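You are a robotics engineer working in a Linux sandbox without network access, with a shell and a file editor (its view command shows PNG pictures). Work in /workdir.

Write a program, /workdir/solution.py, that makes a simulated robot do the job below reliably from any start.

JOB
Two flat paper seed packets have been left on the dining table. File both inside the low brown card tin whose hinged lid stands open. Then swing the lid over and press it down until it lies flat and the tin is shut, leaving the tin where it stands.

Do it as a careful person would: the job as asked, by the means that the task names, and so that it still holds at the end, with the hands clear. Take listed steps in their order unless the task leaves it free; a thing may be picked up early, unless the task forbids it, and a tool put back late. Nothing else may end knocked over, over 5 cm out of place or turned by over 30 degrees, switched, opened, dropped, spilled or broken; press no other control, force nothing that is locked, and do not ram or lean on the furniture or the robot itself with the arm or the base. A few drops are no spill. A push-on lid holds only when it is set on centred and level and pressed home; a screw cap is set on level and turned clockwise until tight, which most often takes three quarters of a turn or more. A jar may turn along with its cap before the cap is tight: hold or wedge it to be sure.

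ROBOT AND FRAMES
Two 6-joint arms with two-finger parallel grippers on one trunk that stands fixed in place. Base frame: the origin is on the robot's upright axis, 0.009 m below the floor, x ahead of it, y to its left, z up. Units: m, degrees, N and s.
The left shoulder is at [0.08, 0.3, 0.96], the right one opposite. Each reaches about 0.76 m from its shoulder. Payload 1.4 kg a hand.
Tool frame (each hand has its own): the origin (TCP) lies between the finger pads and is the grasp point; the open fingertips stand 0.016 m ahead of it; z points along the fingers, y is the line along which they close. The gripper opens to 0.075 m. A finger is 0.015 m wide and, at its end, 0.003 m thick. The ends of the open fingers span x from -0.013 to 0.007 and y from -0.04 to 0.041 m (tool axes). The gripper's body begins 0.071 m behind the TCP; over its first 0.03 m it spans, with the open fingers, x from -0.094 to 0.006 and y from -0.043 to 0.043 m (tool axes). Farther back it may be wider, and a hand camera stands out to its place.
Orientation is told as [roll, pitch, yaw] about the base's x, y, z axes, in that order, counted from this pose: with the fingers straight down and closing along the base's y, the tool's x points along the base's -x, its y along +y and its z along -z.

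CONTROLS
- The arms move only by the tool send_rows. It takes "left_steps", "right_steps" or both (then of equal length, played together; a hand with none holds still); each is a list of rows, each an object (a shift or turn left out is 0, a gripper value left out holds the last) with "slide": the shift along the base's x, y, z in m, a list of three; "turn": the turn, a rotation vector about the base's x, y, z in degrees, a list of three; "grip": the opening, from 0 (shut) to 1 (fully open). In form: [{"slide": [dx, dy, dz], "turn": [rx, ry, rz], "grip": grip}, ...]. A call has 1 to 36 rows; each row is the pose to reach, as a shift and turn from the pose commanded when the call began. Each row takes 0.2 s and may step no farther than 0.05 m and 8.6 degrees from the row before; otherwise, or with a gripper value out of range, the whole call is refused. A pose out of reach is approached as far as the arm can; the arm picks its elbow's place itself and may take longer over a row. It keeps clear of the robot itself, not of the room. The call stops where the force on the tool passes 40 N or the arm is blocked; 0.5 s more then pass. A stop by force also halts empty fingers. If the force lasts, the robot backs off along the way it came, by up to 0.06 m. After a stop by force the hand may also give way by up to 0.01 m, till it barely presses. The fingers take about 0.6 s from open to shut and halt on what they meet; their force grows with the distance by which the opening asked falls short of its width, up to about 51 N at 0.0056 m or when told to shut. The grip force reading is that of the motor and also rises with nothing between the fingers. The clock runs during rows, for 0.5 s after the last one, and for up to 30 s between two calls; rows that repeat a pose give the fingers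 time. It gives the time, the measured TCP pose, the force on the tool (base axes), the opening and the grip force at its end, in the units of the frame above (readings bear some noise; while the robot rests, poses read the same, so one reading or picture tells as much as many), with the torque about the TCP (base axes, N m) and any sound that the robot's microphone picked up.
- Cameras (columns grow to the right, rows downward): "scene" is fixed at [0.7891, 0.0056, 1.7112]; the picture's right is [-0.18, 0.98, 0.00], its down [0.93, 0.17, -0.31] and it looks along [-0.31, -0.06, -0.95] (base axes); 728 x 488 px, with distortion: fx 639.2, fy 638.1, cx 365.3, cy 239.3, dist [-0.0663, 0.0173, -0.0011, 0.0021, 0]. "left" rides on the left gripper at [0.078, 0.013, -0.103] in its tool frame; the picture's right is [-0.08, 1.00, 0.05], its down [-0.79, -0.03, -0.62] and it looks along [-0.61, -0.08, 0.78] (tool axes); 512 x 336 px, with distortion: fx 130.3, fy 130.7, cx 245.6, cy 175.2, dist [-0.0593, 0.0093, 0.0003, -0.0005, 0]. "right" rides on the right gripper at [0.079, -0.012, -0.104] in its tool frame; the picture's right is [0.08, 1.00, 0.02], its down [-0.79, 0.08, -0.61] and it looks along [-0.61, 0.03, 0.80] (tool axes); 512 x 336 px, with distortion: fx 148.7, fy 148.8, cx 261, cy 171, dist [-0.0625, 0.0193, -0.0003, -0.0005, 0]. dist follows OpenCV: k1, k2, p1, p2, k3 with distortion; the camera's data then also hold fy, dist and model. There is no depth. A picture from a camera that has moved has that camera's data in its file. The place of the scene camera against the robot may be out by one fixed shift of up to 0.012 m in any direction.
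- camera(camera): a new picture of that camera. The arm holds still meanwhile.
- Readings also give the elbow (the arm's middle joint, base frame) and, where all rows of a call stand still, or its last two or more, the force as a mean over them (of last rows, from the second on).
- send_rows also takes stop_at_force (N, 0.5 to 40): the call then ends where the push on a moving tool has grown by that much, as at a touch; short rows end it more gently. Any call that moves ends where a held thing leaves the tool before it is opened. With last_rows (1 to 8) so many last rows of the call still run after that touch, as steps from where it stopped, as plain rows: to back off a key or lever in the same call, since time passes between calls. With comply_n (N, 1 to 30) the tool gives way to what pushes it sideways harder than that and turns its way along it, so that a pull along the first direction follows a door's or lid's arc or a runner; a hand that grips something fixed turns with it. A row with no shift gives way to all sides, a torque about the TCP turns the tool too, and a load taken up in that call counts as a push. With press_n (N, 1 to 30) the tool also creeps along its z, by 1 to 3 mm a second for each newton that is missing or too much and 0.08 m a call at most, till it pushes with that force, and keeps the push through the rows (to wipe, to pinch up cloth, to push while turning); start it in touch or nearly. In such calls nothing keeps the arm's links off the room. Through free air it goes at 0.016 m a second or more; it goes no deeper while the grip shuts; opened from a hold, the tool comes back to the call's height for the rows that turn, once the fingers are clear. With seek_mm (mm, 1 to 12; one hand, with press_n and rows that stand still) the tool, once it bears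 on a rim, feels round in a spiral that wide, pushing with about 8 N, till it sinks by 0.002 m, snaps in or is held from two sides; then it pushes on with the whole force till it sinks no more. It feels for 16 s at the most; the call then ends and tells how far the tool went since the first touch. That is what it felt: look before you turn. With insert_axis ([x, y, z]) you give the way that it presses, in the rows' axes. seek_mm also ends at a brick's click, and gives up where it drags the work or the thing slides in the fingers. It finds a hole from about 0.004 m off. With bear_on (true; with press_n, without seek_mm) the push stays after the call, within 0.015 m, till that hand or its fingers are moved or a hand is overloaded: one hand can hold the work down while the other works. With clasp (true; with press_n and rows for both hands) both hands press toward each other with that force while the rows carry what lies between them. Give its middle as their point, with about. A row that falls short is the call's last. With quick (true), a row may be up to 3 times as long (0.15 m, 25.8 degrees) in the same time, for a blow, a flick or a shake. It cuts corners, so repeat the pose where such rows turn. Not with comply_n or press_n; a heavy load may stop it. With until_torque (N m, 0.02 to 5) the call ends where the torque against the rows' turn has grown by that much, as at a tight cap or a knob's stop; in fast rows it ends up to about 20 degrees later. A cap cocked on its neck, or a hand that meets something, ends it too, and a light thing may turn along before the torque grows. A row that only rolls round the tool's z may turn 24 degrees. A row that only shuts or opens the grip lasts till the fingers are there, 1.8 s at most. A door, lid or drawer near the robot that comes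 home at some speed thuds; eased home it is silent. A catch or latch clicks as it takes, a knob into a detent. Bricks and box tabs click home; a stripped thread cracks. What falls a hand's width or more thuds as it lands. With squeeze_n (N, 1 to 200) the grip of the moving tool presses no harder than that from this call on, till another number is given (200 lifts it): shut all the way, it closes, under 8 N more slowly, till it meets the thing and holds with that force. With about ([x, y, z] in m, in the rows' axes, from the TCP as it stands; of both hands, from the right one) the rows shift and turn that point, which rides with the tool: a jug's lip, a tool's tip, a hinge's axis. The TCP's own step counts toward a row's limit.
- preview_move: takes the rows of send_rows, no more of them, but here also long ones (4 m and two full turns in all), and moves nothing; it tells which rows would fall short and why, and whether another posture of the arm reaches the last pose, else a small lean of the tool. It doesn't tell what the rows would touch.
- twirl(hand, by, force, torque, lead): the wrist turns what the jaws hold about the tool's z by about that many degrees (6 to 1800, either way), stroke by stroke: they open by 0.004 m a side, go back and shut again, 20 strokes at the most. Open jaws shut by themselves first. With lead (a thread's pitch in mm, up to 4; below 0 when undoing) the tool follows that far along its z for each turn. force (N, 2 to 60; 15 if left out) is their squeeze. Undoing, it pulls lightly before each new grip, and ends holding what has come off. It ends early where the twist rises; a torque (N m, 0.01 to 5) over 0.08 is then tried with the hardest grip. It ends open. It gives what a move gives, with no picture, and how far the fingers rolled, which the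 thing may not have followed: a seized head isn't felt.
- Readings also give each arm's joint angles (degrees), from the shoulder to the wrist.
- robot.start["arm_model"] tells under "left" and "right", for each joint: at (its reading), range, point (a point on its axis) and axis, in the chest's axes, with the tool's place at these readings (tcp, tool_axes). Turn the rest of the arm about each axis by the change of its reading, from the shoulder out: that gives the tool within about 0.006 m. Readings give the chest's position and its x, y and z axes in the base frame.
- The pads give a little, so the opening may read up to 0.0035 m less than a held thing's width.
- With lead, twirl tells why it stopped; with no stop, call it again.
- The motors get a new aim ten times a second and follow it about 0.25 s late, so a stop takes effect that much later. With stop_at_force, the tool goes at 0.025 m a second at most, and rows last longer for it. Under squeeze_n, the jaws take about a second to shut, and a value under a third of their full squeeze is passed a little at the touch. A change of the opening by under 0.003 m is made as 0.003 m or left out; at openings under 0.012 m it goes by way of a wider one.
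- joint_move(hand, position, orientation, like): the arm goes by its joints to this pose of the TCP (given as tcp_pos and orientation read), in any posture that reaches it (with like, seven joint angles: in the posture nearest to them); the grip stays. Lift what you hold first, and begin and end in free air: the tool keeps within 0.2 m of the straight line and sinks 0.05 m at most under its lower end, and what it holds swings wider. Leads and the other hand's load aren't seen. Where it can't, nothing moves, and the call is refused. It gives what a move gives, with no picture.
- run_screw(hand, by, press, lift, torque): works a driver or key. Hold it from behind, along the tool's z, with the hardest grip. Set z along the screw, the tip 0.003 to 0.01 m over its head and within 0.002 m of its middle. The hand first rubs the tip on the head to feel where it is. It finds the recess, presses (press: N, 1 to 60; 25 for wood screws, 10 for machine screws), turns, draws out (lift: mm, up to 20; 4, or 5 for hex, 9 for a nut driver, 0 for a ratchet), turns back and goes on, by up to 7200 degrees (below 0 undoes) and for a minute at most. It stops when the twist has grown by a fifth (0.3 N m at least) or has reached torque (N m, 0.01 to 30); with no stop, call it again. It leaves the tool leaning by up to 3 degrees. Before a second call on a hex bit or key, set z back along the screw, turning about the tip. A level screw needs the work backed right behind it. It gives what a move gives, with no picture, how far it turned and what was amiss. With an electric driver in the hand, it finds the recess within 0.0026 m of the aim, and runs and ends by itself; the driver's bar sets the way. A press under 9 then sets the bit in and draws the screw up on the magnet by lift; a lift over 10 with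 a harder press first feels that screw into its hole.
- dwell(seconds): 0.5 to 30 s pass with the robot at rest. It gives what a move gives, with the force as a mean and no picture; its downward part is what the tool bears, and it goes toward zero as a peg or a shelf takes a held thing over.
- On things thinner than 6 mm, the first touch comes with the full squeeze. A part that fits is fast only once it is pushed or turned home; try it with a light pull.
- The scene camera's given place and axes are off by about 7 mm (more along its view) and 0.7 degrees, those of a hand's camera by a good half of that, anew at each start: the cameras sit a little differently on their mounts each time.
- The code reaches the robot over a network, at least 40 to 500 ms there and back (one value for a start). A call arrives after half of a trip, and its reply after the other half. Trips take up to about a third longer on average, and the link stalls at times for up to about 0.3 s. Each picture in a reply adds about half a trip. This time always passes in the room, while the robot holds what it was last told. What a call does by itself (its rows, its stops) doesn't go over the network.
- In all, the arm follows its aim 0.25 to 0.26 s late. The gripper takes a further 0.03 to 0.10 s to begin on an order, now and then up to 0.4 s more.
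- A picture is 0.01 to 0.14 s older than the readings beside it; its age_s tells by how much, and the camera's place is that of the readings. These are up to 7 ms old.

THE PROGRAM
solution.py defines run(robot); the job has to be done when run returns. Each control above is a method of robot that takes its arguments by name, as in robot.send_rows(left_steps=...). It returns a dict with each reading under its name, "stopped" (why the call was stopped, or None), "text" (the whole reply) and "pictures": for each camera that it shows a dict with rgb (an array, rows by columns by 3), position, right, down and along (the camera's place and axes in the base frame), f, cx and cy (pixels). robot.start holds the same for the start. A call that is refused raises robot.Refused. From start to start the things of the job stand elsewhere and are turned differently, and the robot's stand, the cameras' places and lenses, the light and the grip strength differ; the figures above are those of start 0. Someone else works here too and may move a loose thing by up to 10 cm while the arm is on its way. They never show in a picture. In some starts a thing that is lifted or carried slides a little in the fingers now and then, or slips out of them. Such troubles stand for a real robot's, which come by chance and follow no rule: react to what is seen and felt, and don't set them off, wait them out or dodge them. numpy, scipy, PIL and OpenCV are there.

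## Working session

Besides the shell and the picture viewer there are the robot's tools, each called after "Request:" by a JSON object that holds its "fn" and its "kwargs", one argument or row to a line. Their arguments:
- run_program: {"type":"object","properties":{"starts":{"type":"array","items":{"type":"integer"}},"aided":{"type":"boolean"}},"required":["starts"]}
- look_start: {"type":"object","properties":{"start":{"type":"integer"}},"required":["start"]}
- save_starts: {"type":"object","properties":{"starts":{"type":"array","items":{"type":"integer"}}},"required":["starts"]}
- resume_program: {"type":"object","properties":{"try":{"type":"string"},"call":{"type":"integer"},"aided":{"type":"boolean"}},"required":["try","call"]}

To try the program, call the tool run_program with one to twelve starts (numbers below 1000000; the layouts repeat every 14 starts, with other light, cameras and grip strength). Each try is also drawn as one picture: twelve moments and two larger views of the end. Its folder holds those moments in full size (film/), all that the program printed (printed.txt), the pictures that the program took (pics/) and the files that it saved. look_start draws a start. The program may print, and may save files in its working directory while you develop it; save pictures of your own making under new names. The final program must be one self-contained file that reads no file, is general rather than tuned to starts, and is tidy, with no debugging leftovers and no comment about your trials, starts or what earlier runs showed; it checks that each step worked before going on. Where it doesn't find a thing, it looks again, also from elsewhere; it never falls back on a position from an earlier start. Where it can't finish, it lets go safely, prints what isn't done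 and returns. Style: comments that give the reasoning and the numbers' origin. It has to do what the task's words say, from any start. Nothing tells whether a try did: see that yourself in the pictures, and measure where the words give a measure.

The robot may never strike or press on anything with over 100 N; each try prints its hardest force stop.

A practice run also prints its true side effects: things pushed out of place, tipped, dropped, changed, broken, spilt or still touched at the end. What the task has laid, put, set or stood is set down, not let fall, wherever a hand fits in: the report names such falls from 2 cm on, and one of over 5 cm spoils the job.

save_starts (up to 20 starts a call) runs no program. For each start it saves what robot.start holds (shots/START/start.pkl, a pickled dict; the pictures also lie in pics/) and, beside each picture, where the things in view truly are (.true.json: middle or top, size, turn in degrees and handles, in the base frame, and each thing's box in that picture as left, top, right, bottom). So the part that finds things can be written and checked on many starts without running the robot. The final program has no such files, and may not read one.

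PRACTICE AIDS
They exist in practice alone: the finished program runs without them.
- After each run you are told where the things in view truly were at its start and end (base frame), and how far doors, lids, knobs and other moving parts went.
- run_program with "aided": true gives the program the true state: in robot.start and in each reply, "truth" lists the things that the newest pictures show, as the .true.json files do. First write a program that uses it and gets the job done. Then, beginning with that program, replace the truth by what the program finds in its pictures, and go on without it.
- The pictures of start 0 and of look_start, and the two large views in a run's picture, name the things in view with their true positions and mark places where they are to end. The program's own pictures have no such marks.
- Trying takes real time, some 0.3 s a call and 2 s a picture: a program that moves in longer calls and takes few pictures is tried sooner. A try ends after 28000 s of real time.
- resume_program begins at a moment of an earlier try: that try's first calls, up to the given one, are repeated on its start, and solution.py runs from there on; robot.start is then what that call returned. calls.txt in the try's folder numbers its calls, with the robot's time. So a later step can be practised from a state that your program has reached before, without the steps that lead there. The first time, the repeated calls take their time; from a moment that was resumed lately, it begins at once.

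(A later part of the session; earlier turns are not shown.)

```bash
cd /workdir && cat parts/p6_plan.py
```

```text
# ---------------------------------------------------------------- planning

RANDOM = np.random.default_rng(0)
CLUTTER_HEIGHT = 0.07   # bowls, plates and racks
OVERHANG_INWARD = 0.013  # a packet's middle stays this far on the table, so that it cannot tip
PRESS_OFFSET = 0.012    # the sliding fingers bear this far behind the middle, over the table
LID_STANDOFF = 0.022
SLIDE_OPENING, PINCH_OPENING, RELEASE_OPENING = 0.03, 0.055, 0.025


class Clutter:
    """Where the table bears other things than the tin and the packets."""

    def __init__(self, scene, edge, packets, arms):
        self.grid = level_grid([0.55, 0, TABLE_Z + CLUTTER_HEIGHT / 2], 0.6, 0.005)
        colours, shown = scene.colours(self.grid)
        # China, cloth and metal are all much less yellow than the wood.
        other = shown & ((colours - wood_colour(scene)) @ [1, 0, -1] < -0.2) & (edge.inward(self.grid) > 0.1)
        rays = self.grid - scene.position
        rays /= norm(rays, axis=2, keepdims=True)
        known = [(p.centre, 0.04) for p in packets] + [ball for arm in arms for ball in arm.bulk()]
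        for centre, radius in known:
            other &= norm(np.cross(rays, centre - scene.position), axis=2) > radius + 0.02
        other = cv2.morphologyEx(np.uint8(other), cv2.MORPH_OPEN, np.ones((3, 3)))
        self.distance = cv2.distanceTransform(1 - other, cv2.DIST_L2, 3) * 0.005

    def gap(self, points):
        cells = np.clip((points - self.grid[0, 0])[..., :2] / 0.005, 0, len(self.grid) - 1).astype(int)
        # Seen aslant, a thing's top and foot lie up to 0.02 m from where the grid puts them.
        return np.maximum(self.distance[cells[..., 0], cells[..., 1]] - 0.02,
                          points[..., 2] - TABLE_Z - CLUTTER_HEIGHT)


def shortfall(value, wanted):
    """A cost that is 0 from the wanted value up, and 1 where the value is down to 0."""
    return np.maximum(1 - value / wanted, 0) ** 2


def held_outline(packet, tip, tool):
    """A packet's outline in the tool frame, once jaws at this pose have shut on it."""
    tilt = Rotation.align_vectors(tool[:, 1] * np.sign(tool[2, 1]), UP)[0]
    return tilt.apply((packet_outline(packet.centre, packet.yaw) - tip) * [1, 1, 0]) @ tool + TIP


@dataclass
class Plan:
    cost: float  # BARRED or more if it cannot be carried out
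    arm: Arm
    tips: np.ndarray
    tools: np.ndarray
    values: np.ndarray  # what the poses were made from


BARRED = 10.0


class Planner:
    """Chooses one arm's poses and ways among the table, the tin and the robot itself."""

    def __init__(self, arm, other, edge, tin, clutter, packets):
        self.arm, self.chain, self.other = arm, arm.chain, other.bulk()
        self.edge, self.tin, self.clutter, self.packets = edge, tin, clutter, packets

    def packet_gap(self, packet, centres):
        """The least gap to the other packet if this one lay at these places."""
        gaps = [norm(centres - p.centre, axis=-1) - PACKET_LENGTH for p in self.packets if p is not packet]
        return np.min([np.ones(centres.shape[:-1]), *gaps], axis=0)

    def gaps(self, joints, hand, tin):
        """For each posture and ball, the gaps to table, walls, lid, robot and clutter."""
        read, radii = self.chain.balls(joints.reshape(-1, 6), hand)
        read = read.reshape(joints.shape[:-1] + (-1, 3))
        points = read + self.arm.shift
        height = points[..., 2] - TABLE_Z
        table = box_gap(np.stack([self.edge.inward(points), height], axis=-1), [0, -1], [2, 0])
        walls = np.hypot(tin.outside(points) + 0.002, np.maximum(height - tin.height, 0)) - 0.002
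        lid = box_gap((points - tin.hinge) @ tin.lid_axes,
                      [-tin.width - 0.012, -tin.length / 2, -0.003], [0, tin.length / 2, 0.003])
        # The arms' mounting plate, the column and mast, and the unseen room at either side.
        robot = np.minimum(box_gap(read, [-0.08, -0.43, 0.82], [0.16, 0.43, 0.865]),
                           np.minimum(norm(read[..., :2], axis=-1) - 0.07, 0.65 - np.abs(read[..., 1])))
        for centre, radius in self.other:
            robot = np.minimum(robot, norm(read - centre, axis=-1) - radius)
        return np.array([table, walls, lid, robot - 0.005, self.clutter.gap(points)]) - radii

    def route(self, goal, hand):
        """Stations that lead to a posture: by one more posture where the direct way is tight."""
        start = self.arm.joints
        # No ball need keep farther off than it is at the ends of the way.
        wanted = np.minimum(self.gaps(np.array([start, goal]), hand, self.tin).min(axis=1), 0.035) - 0.005
        vias = (start + goal) / 2 + (np.linspace(0, 1, 400)[:, None]
                                     * RANDOM.normal(0, [25, 40, 40, 30, 25, 25], (400, 6)))
        vias = np.clip(vias, self.chain.low + 3, self.chain.high - 3)
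        share = np.linspace(0, 1, 16)[:, None, None]
        ways = np.vstack([start + share * (vias - start), goal + share * (vias - goal)])
        spare = np.minimum((self.gaps(ways, hand, self.tin) - wanted[:, None, None]).min(axis=(0, 1, 3)), 0)
        best = np.argmin(norm(vias - start, axis=1) + norm(vias - goal, axis=1) - 2e4 * spare)
        if spare[best] < -0.008:
            raise Setback("there is no clear way for the arm")
        return [vias[best], goal]

    def choose(self, design, ranges, hand, tin=None, wanted=(0.015, 0.02, 0.025, 0.025, 0.01)):
        """Random search for the best series of poses. `design` turns columns of values from
        `ranges` into tips, tool axes and a cost; tight gaps and joints near their ends add to it."""
        def rate(values):
            tips, tools, costs = design(*values.T[..., None])
            tools = np.broadcast_to(tools, tips.shape + (3,))
            joints = self.chain.solve(tips.reshape(-1, 3) - self.arm.shift, tools.reshape(-1, 3, 3))
            joints = joints.reshape(len(values), -1, 6)
            slack = self.chain.slack(joints).min(axis=1)
            costs = costs.ravel() + shortfall(slack, 12) + 3 * BARRED * (slack < 3)
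            if slack.max() >= 3:
                gaps = self.gaps(joints[slack >= 3], hand, tin or self.tin).min(axis=(2, 3)).T
                costs[slack >= 3] += (np.minimum(shortfall(gaps, wanted), [5, 5, 5, 5, 1]).sum(axis=1)
                                      + BARRED * (gaps[:, :4].min(axis=1) < 0.002))
            return costs, tips, tools

        low, high = np.array(ranges, float).T
        values = RANDOM.uniform(low, high, (2000 * len(low), len(low)))
        costs = rate(values)[0]
        for _ in range(6 * len(low)):
            # Differential evolution: steps between near neighbours follow the narrow valleys.
            values, costs = (a[np.argsort(costs)[:120]] for a in (values, costs))
            near = np.argsort(norm((values[:, None] - values) / (high - low), axis=2), axis=1)[:, :30]
            a, b = values[RANDOM.permuted(near, axis=1)[:, :2].T]
            trials = np.clip(values + 0.6 * (values[near.min(axis=1)] - values + a - b), low, high)
            rated = rate(trials)[0]
            values, costs = np.where((rated < costs)[:, None], trials, values), np.minimum(rated, costs)
        best = values[costs.argmin()]
        (cost,), (tips,), (tools,) = rate(best[None])
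        self.dbg = best  #D
        return Plan(cost, self.arm, tips, tools, best)

    def sight(self, target):
        """A pose from which the hand's camera looks steeply down on a place."""
        ray = np.array([-0.37, 0, 0.93])  # in the picture, and in front of the fingers

        def design(yaw, pitch, spin, distance):
            tools = tool_axes(yaw, pitch, spin)
            eye = target - distance[..., None] * (tools @ ray)
            sides = (np.stack(np.broadcast_arrays(eye, target)) - self.tin.hinge) @ self.tin.lid_axes[:, 2]
            return (eye + tools @ (TIP - CAMERA), tools,
                    2 * (1 + (tools @ ray)[..., 2]) + (sides[0] * sides[1] < 0))

        return self.choose(design, [(-180, 180), (20, 90), (-180, 180), (0.22, 0.3)],
                           hand_balls(FULL_OPENING))

    def slide(self, packet, along):
        """Over the packet, onto it, by a way point to the edge, and out over the edge."""
        edge, share = self.edge, np.array([0, 0, 0.25, 0.5, 0.75, 1, 1])
        goals = edge.point(along, np.array([0.045, OVERHANG_INWARD])) + PACKET_THICK * UP
        if norm(packet.centre - goals[1]) < 0.035 and abs(wrap(edge.yaw - packet.yaw, 180)) < 30:
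            goals[0] = edge.point(along, max(edge.inward(packet.centre), 0.025)) + PACKET_THICK * UP

        def design(yaw, first_pitch, last_pitch, flip, sense, dx, dy, late):
            bend = np.stack([dx, dy, 0 * dx], axis=-1) * (1 - np.abs(2 * share - 1))[:, None]
            centres = packet.centre + share[:, None] * (goals[0] - packet.centre) + bend
            centres[:, -1] = goals[1]
            turned = ((edge.yaw - packet.yaw) % 180 - 180 * (sense > 0))
            to_turn = turned * (1 - share ** np.exp(late))
            tips = centres + PRESS_OFFSET * heading(edge.yaw - to_turn)
            tips[:, 0] += 0.06 * UP
            pitch = first_pitch + share * (last_pitch - first_pitch)
            outline = packet_outline(centres, edge.yaw - to_turn)[:, 2:]
            cost = (norm(np.diff(centres, axis=1), axis=2).sum(axis=1)
                    + 0.4 * (((90 - pitch) / 45) ** 2).mean(axis=1)
                    + (0.4 * (turned / 180) ** 2 + 0.01 * late ** 2)[:, 0]
                    + shortfall(self.tin.outside(outline).min(axis=(1, 2)), 0.02)
                    + shortfall(self.clutter.gap(outline).min(axis=2) + 0.04, 0.05).mean(axis=1)
                    + shortfall(self.packet_gap(packet, centres[:, 2:]).min(axis=1), 0.03)
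                    + shortfall(edge.inward(centres[:, 2:-1]).min(axis=1), 0.03))
            return tips, tool_axes(yaw + turned - to_turn, pitch, 180 * (flip > 0)), cost

        hand = hand_balls(FULL_OPENING)
        return self.choose(design, [(-180, 180), (40, 90), (60, 100), (-2, 1), (-1, 1),
                                    (-0.12, 0.12), (-0.12, 0.12), (-1, 1)], hand[hand[:, 2] < -0.02])

    def pinch(self, packet, side):
        """Over the table, over and then beside the overhanging end, round it, and up with it.
        `side` tells which finger is the upper one."""
        edge, now = self.edge, self.edge.along(packet.centre)
        outer = OVERHANG_INWARD + 0.003 - PACKET_LENGTH / 2  # a slide ends a little short
        low, high = np.array([[outer, -PACKET_WIDTH / 2, -0.004], [1, PACKET_WIDTH / 2, PACKET_THICK]])
        closing = np.vstack([finger_balls(w, -side) for w in np.linspace(0, PINCH_OPENING, 4)])
        gaping = np.vstack([finger_balls(PINCH_OPENING, s) for s in (-1, 1)])
        pads = np.array([[0.002, 0, 0.01], [-0.002, 0, -0.003]])

        def design(along, yaw, pitch, roll, hover):
            # In the edge's axes: x leads onto the table, from where the packet's middle crosses it.
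            tools = tool_axes(yaw, pitch, side * (90 + roll))
            # Steep jaws go in lower, or the rising lower pad would shove the packet aside.
            grasp = 0.004 * heading(yaw) + np.interp(pitch, (10, 33), (0.008, -0.003))[..., None] * UP

            def placed(points):
                return grasp + (points[:, :3] - TIP) @ tools[:, 0].swapaxes(1, 2)

            # They go as near as lets the lower finger close 0.006 m clear of the table.
            x, _, z = np.moveaxis(placed(closing), -1, 0)
            chord = (closing[:, 3] + 0.006) ** 2 - np.maximum(z, 0) ** 2
            grasp[:, 0, 0] -= np.where(chord > 0, x + np.sqrt(np.abs(chord)), -1).max(axis=1)
            beside = grasp - 0.045 * heading(yaw) - [0.008, 0, 0]
            tips = np.hstack([grasp + hover[..., None] * heading(0) + 0.1 * UP, beside + 0.065 * UP,
                              beside, grasp, grasp + [0.015, 0, 0.04]])
            to_packet = (box_gap(placed(gaping), low, high) - gaping[:, 3]).min(axis=1)
            normal = tools[:, 0, :, 1] / tools[:, 0, 2:, 1]
            bites = placed(pads) - normal[:, None] * placed(pads)[..., 2:]
            hold = -box_gap(bites[..., :2], low[:2], high[:2]).max(axis=1)
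            # Jaws that are not level tilt the packet; its far end would dig this deep into the table.
            dig = np.maximum(0.06 * normal[:, 0] + PACKET_WIDTH / 2 * np.abs(normal[:, 1]), 0)
            lane = edge.point(now + np.linspace(0.2, 1, 5) * (along - now), 0.045)
            cost = (shortfall(to_packet, 0.006) + 2 * shortfall(hold, 0.01)
                    + (dig / 0.06) ** 2 + (normal[:, :2] ** 2).sum(axis=1)
                    + 3 * shortfall(self.tin.outside(lane).min(axis=1), 0.09)
                    + 3 * shortfall(self.packet_gap(packet, lane[:, -1]), 0.03)
                    + (((along - now) / 0.3) ** 2 + 0.5 * shortfall(hover, 0.1))[:, 0])
            frame = turn([0, 0, edge.yaw])
            return edge.point(along) + tips @ frame.T, frame @ tools, cost

        hand = hand_balls(PINCH_OPENING)
        plan = self.choose(design, [(edge.ends[0] + 0.04, edge.ends[1] - 0.04), (-95, 95), (8, 50), (-25, 25),
                                    (0.03, 0.1)], hand[hand[:, 2] < -0.02])
        # How the packet sits in the hand decides how well it can be laid down.
        ready = Packet(edge.point(plan.values[0], OVERHANG_INWARD), edge.yaw, 0)
        plan.own = plan.cost  #D
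        if plan.cost < BARRED:
            plan.cost += self.lay(held_outline(ready, plan.tips[3], plan.tools[3])).cost
        return plan

    def lay(self, outline):
        """Over the tin, into it, down onto its floor, back off the packet, and up.

        The walls keep the jaws steep, and the limp packet sags toward their lower side. So the
        last stretch runs square to the jaws: the floor then straightens the packet, where a
        plain descent would curl it."""
        tin = self.tin
        face = np.cross(outline[5] - outline[0], outline[2] - outline[0])

        def design(yaw, pitch, spin, x, y):
            tools = tool_axes(yaw, pitch, spin)
            normal = tools @ face / norm(face)
            points = (outline - TIP) @ tools[:, 0].swapaxes(1, 2)
            lowest = points[..., 2:].min(axis=1, keepdims=True)
            rise = points[..., 2:] - lowest
            lying = points - rise * normal / (1.001 + normal[..., 2:])  # once it has tipped flat
            down = (tin.point(np.stack([x, y, 0.001 - lowest[..., 0]], axis=-1))
                    - lying.mean(axis=1, keepdims=True) * [1, 1, 0])
            near, back = down + 0.025 * normal + 0.012 * UP, down - 0.035 * tools[..., 2]
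            tips = np.hstack([near + (tin.height + 0.02) * UP, near, down, back, back + 0.06 * UP])
            cost = ((rise.mean(axis=1) / 0.04) ** 2 + 3 * (normal[..., 2] - 0.45) ** 2
                    + shortfall(-tin.outside(down + lying).max(axis=1, keepdims=True), 0.018)
                    + shortfall(-tin.outside(near + points).max(axis=1, keepdims=True), 0.018)
                    + 0.05 * (y / 0.03) ** 2)
            return tips, tools, cost

        return self.choose(design, [(-180, 180), (35, 90), (-180, 180), (-0.02, 0.02), (-0.04, 0.04)],
                           hand_balls(RELEASE_OPENING), wanted=(0.008, 0.015, 0.02, 0.025, 0.01))

    def swing_lid(self):
        """Behind the lid with shut fingers, and round with it till it is nearly down."""
        tin = replace(self.tin, lid=np.r_[self.tin.lid, self.tin.lid, np.linspace(self.tin.lid, 20, 5)])
        share = np.r_[0, 0, np.linspace(0, 1, 5)]

        def design(yaw, pitch, spin, radius, y, steeper):
            tools = tool_axes(yaw, pitch + share * steeper, spin)
            tips = tin.lid_point(np.stack([-radius, y, LID_STANDOFF + 0 * y], axis=-1))
            tips[:, :2] += np.array([[0.05], [0.025]]) * (0.4 * UP - tools[:, :2, :, 2])
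            return tips, tools, 3 * (tin.width - radius) + np.abs(y) + 0.05 * (steeper / 30) ** 2

        side = tin.length / 2 - 0.022
        return self.choose(design, [(-180, 180), (0, 90), (-180, 180), (0.06, tin.width - 0.018),
                                    (-side, side), (0, 30)], hand_balls(0), tin,
                           (0.02, 0.02, LID_STANDOFF - 0.006, 0.025, 0.01))

    def press_lid(self):
        """Over the lid's free edge, and on it."""
        tin = replace(self.tin, lid=0.0)
        spot = tin.lid_point([0.011 - tin.width, 0, 0.003])

        def design(yaw, pitch, spin):
            tools = tool_axes(yaw, pitch, spin)
            _, _, points, axes = self.chain.forward(self.chain.solve(spot - self.arm.shift, tools[:, 0]))
            # The soft wrist bends least where the push passes close by its axes.
            levers = np.cross(axes, spot - points)[:, 3:, 2]
            tips = np.tile(spot + np.array([[0.07], [0.02]]) * UP, (len(tools), 1, 1))
            return tips, tools, ((levers / 0.15) ** 2).sum(axis=1)

        plan = self.choose(design, [(-180, 180), (35, 90), (-180, 180)], hand_balls(0), tin,
                           (0.02, 0.015, 0.015, 0.025, 0.01))
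        plan.tips[1] = spot
        return plan
```

```bash
cd /workdir && cat parts/p7_job.py; cat dev/hook.py
```

```text
# ---------------------------------------------------------------- the job

PACKETS = 2
ROUNDS = 20  # five do the job; the rest are for setbacks
PARKED = np.array([0.0, 5.0, 88.0, 84.0, 90.0, 0.0])  # drawn up and back, out of the picture


class DeadEnd(Exception):
    """Trying again will not help."""


class Job:
    def __init__(self, robot):
        self.link = Link(robot)
        self.table = TableMap(View(robot.start["pictures"]["scene"]))
        self.arms = [Arm(self.link, robot.start, side, self.table) for side in ("left", "right")]
        self.edge = self.tin = self.clutter = None
        self.scenes = []        # the scene camera's picture at each survey
        self.packets = []       # those outside the tin
        self.filed = 0
        self.unconfirmed = False  # a packet has left the hand at the tin, but was not yet seen in it
        self.load = None        # the plan by which the packet in hand was taken, and its outline
        self.presses = 0

    def planner(self, arm):
        other, = (a for a in self.arms if a is not arm)
        return Planner(arm, other, self.edge, self.tin, self.clutter, self.packets)

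    def plan(self, step, *details, arms=None):
        """The better arm's plan for a step."""
        return min((step(self.planner(arm), *details) for arm in arms or self.arms), key=lambda p: p.cost)

    def approach(self, plan):
        """Go to a plan's first pose and return the hand camera's view from there."""
        arm = plan.arm
        say("plan", arm.side, "cost %.2f" % plan.cost, plan.values)  #D
        if plan.cost >= BARRED:
            raise Setback("neither arm has clear poses for the next step")
        hand = hand_balls(arm.opening)
        if self.load:
            hand = np.vstack([hand, np.insert(self.load[1], 3, 0.01, axis=1)])
        arm.swing(self.planner(arm).route(arm.postures(plan.tips[:1], plan.tools[:1])[0], hand))
        return arm.look()

    def park(self, arm):
        if np.abs(arm.joints - PARKED).max() > 3:
            # Before the first survey the hands start high, and this way only lifts them.
            arm.swing(self.planner(arm).route(PARKED, hand_balls(arm.opening)) if self.clutter else [PARKED])
        if arm.opening < FULL_OPENING - 0.002:
            arm.grip(FULL_OPENING)

    # ------------------------------------------------------------ taking stock

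    def seek(self, name, finder):
        """What the finder makes of the scene camera's picture, else of either hand's."""
        found = finder(self.scenes[-1])
        for arm in self.arms:
            found = found or finder(arm.look())
        if not found:
            raise Setback(f"the {name} is not to be seen")
        return found

    def loose_packets(self, view, found):
        """Those that lie on the table and outside the tin, each with its tracker."""
        return [replace(p, tracker=Tracker(view, p)) for p in found
                if self.edge.inward(p.centre) > 0 and self.tin.outside(p.centre) > 0]

    def search_by_hand(self):
        """Look down on all sides of the tin, whose lid may hide a packet from the scene camera."""
        for yaw in (0.0, 180.0, 60.0, -60.0, 120.0, -120.0):
            spot = self.tin.point(0.19 * heading(yaw) + PACKET_THICK * UP)
            plan = self.plan(Planner.sight, spot)
            if plan.cost < BARRED:
                view = self.approach(plan)
                self.park(plan.arm)
                if packets := self.loose_packets(view, find_packets(view, spot, 0.2)):
                    return packets
        return []

    def survey(self):
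        """Take stock with the arms out of the way."""
        for arm in self.arms:
            self.park(arm)
        scene = self.link.view("scene")
        self.scenes.append(scene)
        self.table.add(scene)
        self.edge = self.edge or self.seek("table's edge", lambda view: find_edge(view, self.table))
        self.tin = self.seek("tin", lambda view: find_tin(view, self.edge, self.tin))
        self.packets = self.loose_packets(scene, find_packets(scene, [0.5, 0, TABLE_Z + PACKET_THICK], 0.45))
        for stray in self.loose_packets(scene, find_strays(scene, self.scenes, self.tin)):
            if (self.filed + len(self.packets) < PACKETS
                    and all(norm(stray.centre - p.centre) > 0.04 for p in self.packets)):
                self.packets.append(stray)
        self.clutter = Clutter(scene, self.edge, self.packets, self.arms)
        if self.unconfirmed and contents_changed(scene, self.scenes[-2], self.tin):
            self.filed, self.unconfirmed = self.filed + 1, False
        if not self.packets and self.filed < PACKETS:
            self.packets = self.search_by_hand()
            # One that was let go at the tin and lies nowhere round it is in it, behind a wall.
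            self.filed, self.unconfirmed = self.filed + self.unconfirmed, False
        self.filed = max(0, min(self.filed, PACKETS - len(self.packets)))
        self.unconfirmed &= self.filed + len(self.packets) < PACKETS
        say("survey", self.edge if len(self.scenes) == 1 else "", "filed", self.filed, self.unconfirmed, self.packets)  #D

    # ------------------------------------------------------------ the packets

    def slide(self, plan, packet, along):
        """Slide a packet under two fingertips until one end juts over the table's edge."""
        arm, tips, tools, edge, tracker = plan.arm, plan.tips, plan.tools, self.edge, packet.tracker
        spot = tips[1] - packet.centre
        packet = tracker.find(self.approach(plan), packet, 0.025)
        for height, opening in ((0.025, FULL_OPENING), (0.008, SLIDE_OPENING)):
            arm.move(packet.centre + spot + height * UP, tools[1], opening=opening)
            packet = tracker.find(arm.look(), packet, 0.008)
        # The pads grip paper far better than the table does, so some 2 N are enough.
        push, sink = -1.5 * UP, -0.0025 * UP
        goal = aim = edge.point(along, OVERHANG_INWARD) + PACKET_THICK * UP
        try:
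            arm.move(packet.centre + spot + sink, tools[1], step=0.003, push=push)
            arm.move(tips[2:-1] + sink, tools[2:-1], step=0.008, push=push)
            packet = Packet(tips[-2] - PRESS_OFFSET * heading(edge.yaw),
                            packet.yaw + bearing(tools[-1][:, 1]) - bearing(tools[1][:, 1]))
            for tries_left in range(4, -1, -1):
                packet = tracker.find(arm.look(), packet, 0.025)
                state("drag", arm)  #D
                square = wrap(edge.yaw - packet.yaw, 180)
                if not tries_left or (abs(edge.inward(packet.centre) - OVERHANG_INWARD - 0.001) < 0.004
                                      and norm(packet.centre - goal) < 0.012 and abs(square) < 12):
                    break
                spot = turn([0, 0, square]) @ (arm.tip - packet.centre) * [1, 1, 0]
                if norm(spot - (PRESS_OFFSET + 0.004) * heading(edge.yaw)) > 0.018:
                    raise Setback("the packet is slipping from under the fingers")
                spun = bearing(arm.tool[:, 1]) + square - bearing(tools[-1][:, 1])
                arm.move(aim + spot + sink, turn([0, 0, spun]) @ tools[-1], step=0.005, push=push)
                # Friction holds the soft wrist back by some mm, so each new try aims farther.
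                aim = aim + 0.002 * (goal - packet.centre) / norm(goal - packet.centre)
                packet = Packet(goal, packet.yaw + square)
        finally:
            arm.move(arm.tip, push=push)  # a strained arm would flick the packet as it lifts
            arm.move(arm.tip + 0.05 * UP, step=0.008)
        arm.grip(FULL_OPENING)
        packet = tracker.find(arm.look(), packet, 0.015)
        if edge.inward(packet.centre) > OVERHANG_INWARD + 0.008 or norm(packet.centre - goal) > 0.025:
            raise Setback("the packet did not come to its place at the edge")
        return replace(packet, tracker=tracker)

    def pinch(self, plan, packet):
        """Take the jutting end by its faces and lift the packet in over the table."""
        arm, tool, edge = plan.arm, plan.tools[0], self.edge
        if not all(arm.fingertip_rays):  # they show best against the table
            self.approach(self.plan(Planner.sight, edge.point(plan.values[0], 0.14), arms=[arm]))
        self.approach(plan)
        tips = plan.tips + (edge.along(packet.centre) - plan.values[0]) * heading(edge.yaw + 90)
        arm.move(tips[1], tool, opening=PINCH_OPENING)
        packet.tracker.find(arm.look(), packet, 0.015)
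        try:
            arm.move(tips[2], tool, step=0.01)
            arm.move(tips[3], tool, step=0.008)
            arm.grip(0, squeeze_n=8)  # ample for a few grams, and kind to the seed
            state("gripped", arm, 1)  #D
            if not arm.holds_packet:
                raise Setback("the jaws missed the packet")
        except Setback:
            arm.grip(PINCH_OPENING, squeeze_n=200)
            arm.move(tips[[2, 1]], tool, step=0.008)
            raise
        self.load = plan, held_outline(packet, arm.tip, arm.tool)
        arm.move(tips[[4, 0]], tool, step=0.012)
        state("lifted", arm, 1, self.load[1])  #D

    def pick(self, packet):
        """Choose the place at the edge that suits sliding, pinching and laying best."""
        options = []
        for pinch in sorted((self.planner(arm).pinch(packet, side) for arm in self.arms for side in (1, -1)),
                            key=lambda p: p.cost):
            if all(pinch.cost < cost for cost, _, _ in options):
                slide = self.plan(Planner.slide, packet, pinch.values[0])
                options.append((pinch.cost + slide.cost, slide, pinch))
        _, slide, pinch = min(options, key=lambda option: option[0])
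        packet = self.slide(slide, packet, pinch.values[0])
        if slide.arm is not pinch.arm:
            self.park(slide.arm)
        self.pinch(pinch, packet)

    def check_tin(self):
        if tin_has_moved(self.link.view("scene"), self.scenes[-1], self.tin):
            raise Setback("the tin is no longer where it was")

    def lay(self):
        """Lay the packet in hand on the tin's floor."""
        pinch, outline = self.load
        plan = self.plan(Planner.lay, outline, arms=[pinch.arm])
        arm, tips, tool = plan.arm, plan.tips, plan.tools[0]
        self.approach(plan)
        self.check_tin()
        if not arm.holds_packet:
            raise Setback("the packet has slipped out of the jaws")
        try:
            arm.move(tips[1], tool, step=0.01)
            arm.look()
            arm.move(tips[2], tool, step=0.005)
            state("down", arm, 1, outline)  #D
            arm.grip(RELEASE_OPENING, squeeze_n=200)
            self.load, self.unconfirmed = None, True
            arm.move(tips[3], tool, step=0.005)
        finally:
            arm.move(arm.tip + max(tips[4, 2] - arm.tip[2], 0) * UP, step=0.012)
        state("out", arm, 1)  #D
        arm.grip(0, squeeze_n=8)
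        state("empty", arm)  #D
        if arm.holds_packet:
            self.load, self.unconfirmed = (pinch, outline), False
            raise Setback("the packet came out again on the lower finger")

    def unload(self):
        """After a setback: note where the packet slipped out, or set it down on the table."""
        if not self.load:
            return
        pinch, arm = self.load[0], self.load[0].arm
        arm.grip(0)
        if arm.holds_packet:
            self.approach(pinch)
            room = self.planner(arm).gaps(arm.joints[None], hand_balls(RELEASE_OPENING), self.tin)[:2].min()
            arm.move(arm.tip - max(room - 0.01, 0) * UP, step=0.008)
        else:
            self.unconfirmed = self.tin.outside(arm.tip) < PACKET_LENGTH
        self.load = None
        arm.grip(RELEASE_OPENING, squeeze_n=200)
        arm.move(arm.tip - 0.03 * arm.tool[:, 2] + 0.01 * UP, step=0.008)

    # ------------------------------------------------------------ the lid

    def swing_lid(self):
        """Push the lid over with the shut fingers; from 20 degrees it sinks onto its catch."""
        plan = self.plan(Planner.swing_lid)
        arm, tips, tools = plan.arm, plan.tips, plan.tools
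        arm.grip(0, squeeze_n=200)
        self.approach(plan)
        self.check_tin()
        spot = (tips[2] - self.tin.hinge) @ self.tin.lid_axes * [1, 1, 0] + 0.004 * UP
        arm.move(tips[1:3], tools[1:3], step=0.01)
        arm.move(replace(self.tin, lid=np.linspace(self.tin.lid, 20, 5)).lid_point(spot), tools[2:], step=0.008)
        self.tin.lid = 20.0
        arm.move(tips[-1] + 0.03 * UP, tools[-1])
        state("swung", arm, 1)  #D

    def press_lid(self):
        """Press the lid's free edge, harder step by step, until the catch clicks."""
        if self.presses == 3:
            raise DeadEnd("the lid's catch does not click")
        plan = self.plan(Planner.press_lid)
        arm, (above, spot), tool = plan.arm, plan.tips, plan.tools[0]
        self.approach(plan)
        arm.move(spot + 0.04 * UP, tool, opening=0)
        arm.look()
        self.check_tin()
        self.presses += 1
        try:
            arm.move(spot, tool, step=0.005)
            for force in (4, 8, 12, 16, 21, 26, 32):  # a catch takes up to about 25 N
                arm.move(spot, tool, push=-force * UP)
                state(f"press {force}", arm)  #D
                if self.link.clicked:
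                    break
            arm.move(spot, tool)
        finally:
            arm.move(above, tool)

    # ------------------------------------------------------------ the whole

    def advance(self):
        """Take stock and do the next thing; True once nothing is left."""
        self.unload()
        self.survey()
        if self.packets:
            if self.tin.lid < 45:
                raise DeadEnd("the lid is down while a packet lies outside")
            # The one nearer the edge goes first, or it could be in the other's way.
            self.pick(min(self.packets, key=lambda p: self.edge.inward(p.centre)))
            self.lay()
        elif self.filed < PACKETS:
            raise DeadEnd("a packet is nowhere to be seen")
        elif self.tin.lid > 25:
            self.swing_lid()
        elif not self.link.clicked:
            self.press_lid()
        else:
            return True
        return False

    def give_up(self, why):
        for step in (self.unload, *(partial(self.park, arm) for arm in self.arms)):
            with suppress(Setback):
                step()
        print(f"Not done: {self.filed} of {PACKETS} packets are filed and the lid is not latched; {why}.")


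def run(robot):
    job = Job(robot)
    watch(job)  #D
    for _ in range(ROUNDS):
        try:
            if job.advance():
                print("Both packets are filed and the lid has clicked shut.")
                return
        except DeadEnd as why:
            job.give_up(why)
            return
        except Setback as trouble:
            print(f"Trying again: {trouble}.")
            say("SETBACK", trouble)  #D
    job.give_up("there were too many setbacks")


import pickle, builtins, dataclasses
_OUT=open('out.txt','w');_S=_J=None
def _f(x):
    if isinstance(x,Packet): return 'P'+_f([x.centre[0],x.centre[1],int(x.yaw),'%.2f'%x.score])
    if dataclasses.is_dataclass(x): return type(x).__name__[0]+_f(astuple(x))
    if isinstance(x,(list,tuple,np.ndarray)): return '['+' '.join(map(_f,x))+']'
    if isinstance(x,(float,np.floating)): return '%.3f'%x if abs(x)<1 else '%.1f'%x
    return str(x)
def say(*a): builtins.print(len(_S.log)-1,*map(_f,a),file=_OUT,flush=True)
def watch(j):
    global _J;_J=j
def _mm(x): return [int(round(v*1000)) for v in x]
def state(tag,a,pic=0,outline=None):
    T=_S.T
    if pic and T: _S.camera(camera=a.side)
    o=a.reply;E=_J.edge;out=[tag,'tip',_mm([E.inward(a.tip),E.along(a.tip),a.tip[2]-TABLE_Z]),'w%.1f'%(a.opening*1000),o[a.side+'_gripper_force'],'F',[round(f) for f in o[a.side+'_force']],o.get('heard','')]
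    if T and 'recipes tin' in T:
        z0=T['recipes tin']['foot_top_z'][0]
        if 'lid' in tag or 'press' in tag or 'swung' in tag: out+=['lid',T['recipes tin lid']['now'],T['recipes tin']['centre'],T['recipes tin']['tilt']]
        else:
            P=min((T[n] for n in T if 'packet' in n),key=lambda p:norm(p['centre']-a.read_tcp))
            out+=['rel',_mm((P['centre']-a.read_tcp)@a.read_tool),'z',_mm([P['centre'][2]-z0]+[c[2]-z0 for c in P.get('corners',[])])]
            if outline is not None: out+=['exp',_mm(outline.mean(0)),_mm((a.tip+(outline[[0,2,5,7]]-TIP)@a.tool.T)[:,2]-TABLE_Z)]
    say(*out)
class Spy:
    def __init__(s,r): s.r=r;s.start=r.start;s.Refused=r.Refused;s.log=[('start',{},r.start)];s.T={};s._t(r.start)
    def _t(s,o):
        for x in o.get('truth',[]): s.T[x['name']]=x
    def __getattr__(s,n):
        def f(**k):
            o=getattr(s.r,n)(**k);s.log.append((n,k,o));s._t(o)
            if o.get('heard'): say('HEARD',o['heard'])
            return o
        return f
_run=run
def run(robot):
    global _S;_S=Spy(robot)
    try: _run(_S)
    finally: pickle.dump(_S.log,open('log.pkl','wb'))
```

```bash
cd /workdir && ls runs | tail -30; ls runs/$(ls runs | tail -1); for f in ld.py last.sh pics.py zoom.py tinmv.py path.py t_pl.py t_pl2.py t_sv.py fing.py; do echo "=== $f"; cat dev/$f; done
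```

```text
002_start0
003_start0
003_start13
003_start5
004_start0
004_start13
004_start5
009_start13
009_start5
010_start13
010_start5
011_start13
011_start4
012_start13
012_start4
013_start13
014_start0
014_start4
014_start7
014_start9
015_start1
015_start10
015_start12
015_start2
015_start3
015_start4
015_start7
015_start8
out.txt
pics
printed.txt
solution.py
=== ld.py
import sys,pickle,json,glob,time,types
sys.path.insert(0,'/workdir/dev')
from mont import mont
_m=types.ModuleType('sol');sys.modules['sol']=_m
_m.say=_m.state=_m.watch=lambda *a:None
for _f in sorted(glob.glob('/workdir/parts/p*.py')): exec(compile(open(_f).read(),_f,'exec'),_m.__dict__)
from sol import *
import sol
np.set_printoptions(precision=3,suppress=True,linewidth=200)
def shot(st):
    d=pickle.load(open(f'/workdir/shots/{st}/start.pkl','rb'))
    return d,{x['name']:x for x in json.load(open(f'/workdir/shots/{st}/pics/000_scene.true.json'))['things']}
def bgr(lg): return np.clip(np.exp(lg)-8,0,255).astype(np.uint8)[...,::-1].copy()
PK=('packet of broad bean seed','packet of runner seed')
=== last.sh
#!/bin/bash
# out.txt of the newest run_program call
n=$(ls /workdir/runs | sort | tail -1 | cut -d_ -f1)
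for d in /workdir/runs/${n}_*; do echo "== $d"; cat $d/out.txt; done
=== pics.py
from ld import *
# pics.py COLS run:idx,idx ; scene pictures are cropped round the last moved tool
ims=[]
for a in sys.argv[2:]:
    r,idx=a.split(':');L=pickle.load(open(glob.glob(f'/workdir/runs/{r}')[0]+'/log.pkl','rb'))
    for i in map(int,idx.split(',')):
        while L[i][0]!='camera': i-=1
        s=L[i][1]['camera'];v=View(L[i][2]['pictures'][s]);im=bgr(v.log);j=i
        while L[j][0]!='send_rows': j-=1
        if s=='scene':
            side='left' if 'left_steps' in L[j][1] else 'right';p=np.array(L[j][2][side+'_tcp_pos'])
            if p[2]<1: im=cv2.getRectSubPix(im,(192,126),tuple(v.project(p)))
        im=cv2.resize(im,(450,296),interpolation=cv2.INTER_CUBIC);cv2.putText(im,f'{i} {s}',(4,16),0,0.55,(255,0,0),2);ims.append(im)
mont(ims,'/workdir/pics/z.png',int(sys.argv[1]),450)
=== zoom.py
from ld import *
# zoom.py COLS run:idx,... hand pictures, cropped round the fingertips
ims=[]
for a in sys.argv[2:]:
    r,idx=a.split(':');L=pickle.load(open(glob.glob(f'/workdir/runs/{r}')[0]+'/log.pkl','rb'))
    for i in map(int,idx.split(',')):
        while L[i][0]!='camera': i-=1
        s=L[i][1]['camera'];v=View(L[i][2]['pictures'][s]);im=cv2.getRectSubPix(bgr(v.log),(150,130),(255,150))
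        im=cv2.resize(im,(300,260),interpolation=cv2.INTER_CUBIC);cv2.putText(im,f'{r[4:]} {i}',(4,16),0,0.5,(255,0,0),2);ims.append(im)
mont(ims,'/workdir/pics/z.png',int(sys.argv[1]),300)
=== tinmv.py
from ld import *
for r in sorted(glob.glob(f'/workdir/runs/{sys.argv[1]}*/log.pkl')):
    L=pickle.load(open(r,'rb'));last=None;out=[]
    for i,(n,k,o) in enumerate(L):
        for t in o.get('truth',[]):
            if t['name']=='recipes tin':
                c=np.array(t['centre'])
                if last is not None and norm(c-last[1])>0.0008: out.append('%d-%d:%s'%(last[0],i,((c-last[1])*1000).round().astype(int)))
                last=i,c
    print(r.split('/')[-2],*out)
=== path.py
from ld import *
def paths(L):
    """commanded poses per call"""
    A={s:Arm(None,L[0][2],s,None) for s in ('left','right')};out={}
    for i,(n,k,o) in enumerate(L):
        if n!='send_rows': continue
        s='left' if 'left_steps' in k else 'right';a=A[s];c=a.command
        P=[(c[0]+r['slide'],turn(r['turn'])@c[1]) for r in k[s+'_steps']];w0=a.opening;a.note(o)
        a.command=(a.read_tcp,a.read_tool) if o['stopped'] else P[-1]
        out[i]=(a,np.array([c[0]]+[p[0] for p in P]),np.array([c[1]]+[p[1] for p in P]),w0,a.opening)
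    return A,out
if __name__=='__main__':
  for arg in sys.argv[1:]:
    r,i=arg.split(':');i=int(i);L=pickle.load(open(f'/workdir/runs/{r}/log.pkl','rb'));A,P=paths(L);a,tc,tl,w0,w=P[i]
    v=View(L[3][2]['pictures']['scene']);M=TableMap(v);e=find_edge(v,M);t=find_tin(v,e);T={x['name']:x for x in L[3][2]['truth']}['recipes tin']
    a.shift=np.r_[t.x-T['centre'][0],t.y-T['centre'][1],0.75-T['foot_top_z'][0]]
    o=[x for x in A.values() if x is not a][0];o.joints=PARKED
    pl=Planner(a,o,e,t,Clutter(v,e,[],[]),[]);g=pl.gaps(a.chain.inverse(tc,tl),hand_balls(w),t)
    print(arg,a.side,w,L[i][2][a.side+'_force'],L[i][2].get('heard'),(L[i][2][a.side+'_tcp_pos']-tc[-1])*1000)
    for k,n in ((1,'walls'),(2,'lid')): print(n,(g[k].min(1)*1000).round().astype(int),np.unravel_index(g[k].argmin(),g[k].shape))
    for j in (i-1,i): print([(x['name'][-10:],x['centre'],x.get('turn')) for x in L[j][2].get('truth',[])])
=== t_pl.py
from ld import *
class R: pass
def setup(st):
    d,T=shot(st);v=View(d['pictures']['scene']);M=TableMap(v);e=find_edge(v,M)
    t=find_tin(v,e)
    A=[Arm(None,d,s,M) for s in ('left','right')]
    P=find_packets(v,[0.5,0,0.755],0.36,least=0.52)[:2]
    C=Clutter(v,e,P,A)
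    for a in A: a.joints=np.array([0,5,88,87,90,0.])
    return v,e,t,A,P,C
=== t_pl2.py
from t_pl import *
for st in map(int,sys.argv[1:]):
    v,e,t,A,P,C=setup(st);t0=time.time();o=['== %d edge %.0f %.2f tin %.2f %.2f %.0f'%(st,e.yaw,e.distance,t.x,t.y,t.yaw)]
    PL=[Planner(a,o_,e,t,C,P) for a,o_ in (A,A[::-1])]
    for p in P:
        r=[]
        for q in PL:
            for s in (1,-1):
                pl=q.pinch(p,s);x=pl.values;r.append((pl.cost,'%s%+d %.2f+%.2f @%.2f %s h%d'%(q.arm.side[0],s,pl.own,pl.cost-pl.own,x[0],x[1:5].astype(int),x[5]*1000),x[0]))
        r.sort();o.append(' %.2f '%e.along(p.centre)+' | '.join(k[1]+' sl%.2f'%min(q.slide(p,k[2]).cost for q in PL) for k in r[:2]))
    print('\n'.join(o),round(time.time()-t0))
=== t_sv.py
from ld import *
# replay the surveys of a run
for r in sys.argv[1:]:
    L=pickle.load(open(f'/workdir/runs/{r}/log.pkl','rb'));M=TableMap(View(L[0][2]['pictures']['scene']));S=[];e=t=None
    for i,(n,k,o) in enumerate(L):
        if n=='send_rows': last=o
        if n=='camera' and k['camera']=='scene' and min(last['left_tcp_pos'][2],last['right_tcp_pos'][2])>1:
            v=View(o['pictures']['scene']);S.append(v);M.add(v);e=e or find_edge(v,M);t0=time.time();t=find_tin(v,e,t)
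            print(r,i,np.array(astuple(t)),round(time.time()-t0,1),[(p.centre[:2],round(p.yaw)) for p in find_strays(v,S,t)],len(S)>1 and (contents_changed(v,S[-2],t),tin_has_moved(v,S[-2],t)))
=== fing.py
from ld import *
C=[]
for r in glob.glob('/workdir/runs/0*/log.pkl'):
    if int(r.split('/')[-2][:3])<int(sys.argv[1]): continue
    L=pickle.load(open(r,'rb'))
    if 'arm_model' not in L[0][2]: continue
    A={s:Arm.__new__(Arm) for s in ('left','right')}
    for s,a in A.items(): a.side=s;a.chain=Chain(L[0][2],s);a.note(L[0][2])
    for i,(n,k,o) in enumerate(L):
        if 'left_tcp_pos' in o:
            for a in A.values(): a.note(o)
        for cam,p in o.get('pictures',{}).items():
            for s,a in A.items():
                if cam==s: continue
                d=np.array(p['position'])-a.read_tcp;c=abs(d@a.read_tool[:,1])/norm(d)
                if c>0.8:
                    v=View(p)
                    if v.colours(a.read_tcp[None,None])[1].all(): C.append((c,v.focal[0]/norm(d),r.split('/')[-2],i,cam,v,a.read_tcp,a.read_tool,a.opening))
C=[c for c in C if c[1]>400];C.sort(key=lambda c:-c[0]);ims=[]
for c in C[:6]:
    print(c[:5],c[8]);v,tcp,tool=c[5:8]
    z,x=np.meshgrid(np.arange(-0.18,0.04,0.0005),np.arange(-0.12,0.12,0.0005),indexing='ij')
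    im=bgr(v.colours(tcp+np.stack([x,0*x,z],-1)@tool.T)[0]);im=np.uint8(255*(im/255.)**0.6)
    for b in hand_balls(0): cv2.circle(im,(int((b[0]+0.12)*2000),int((b[2]+0.18)*2000)),int(b[3]*2000),(0,255,0),1)
    ims.append(im)
mont(ims,'/workdir/pics/z.png',3,480)
```

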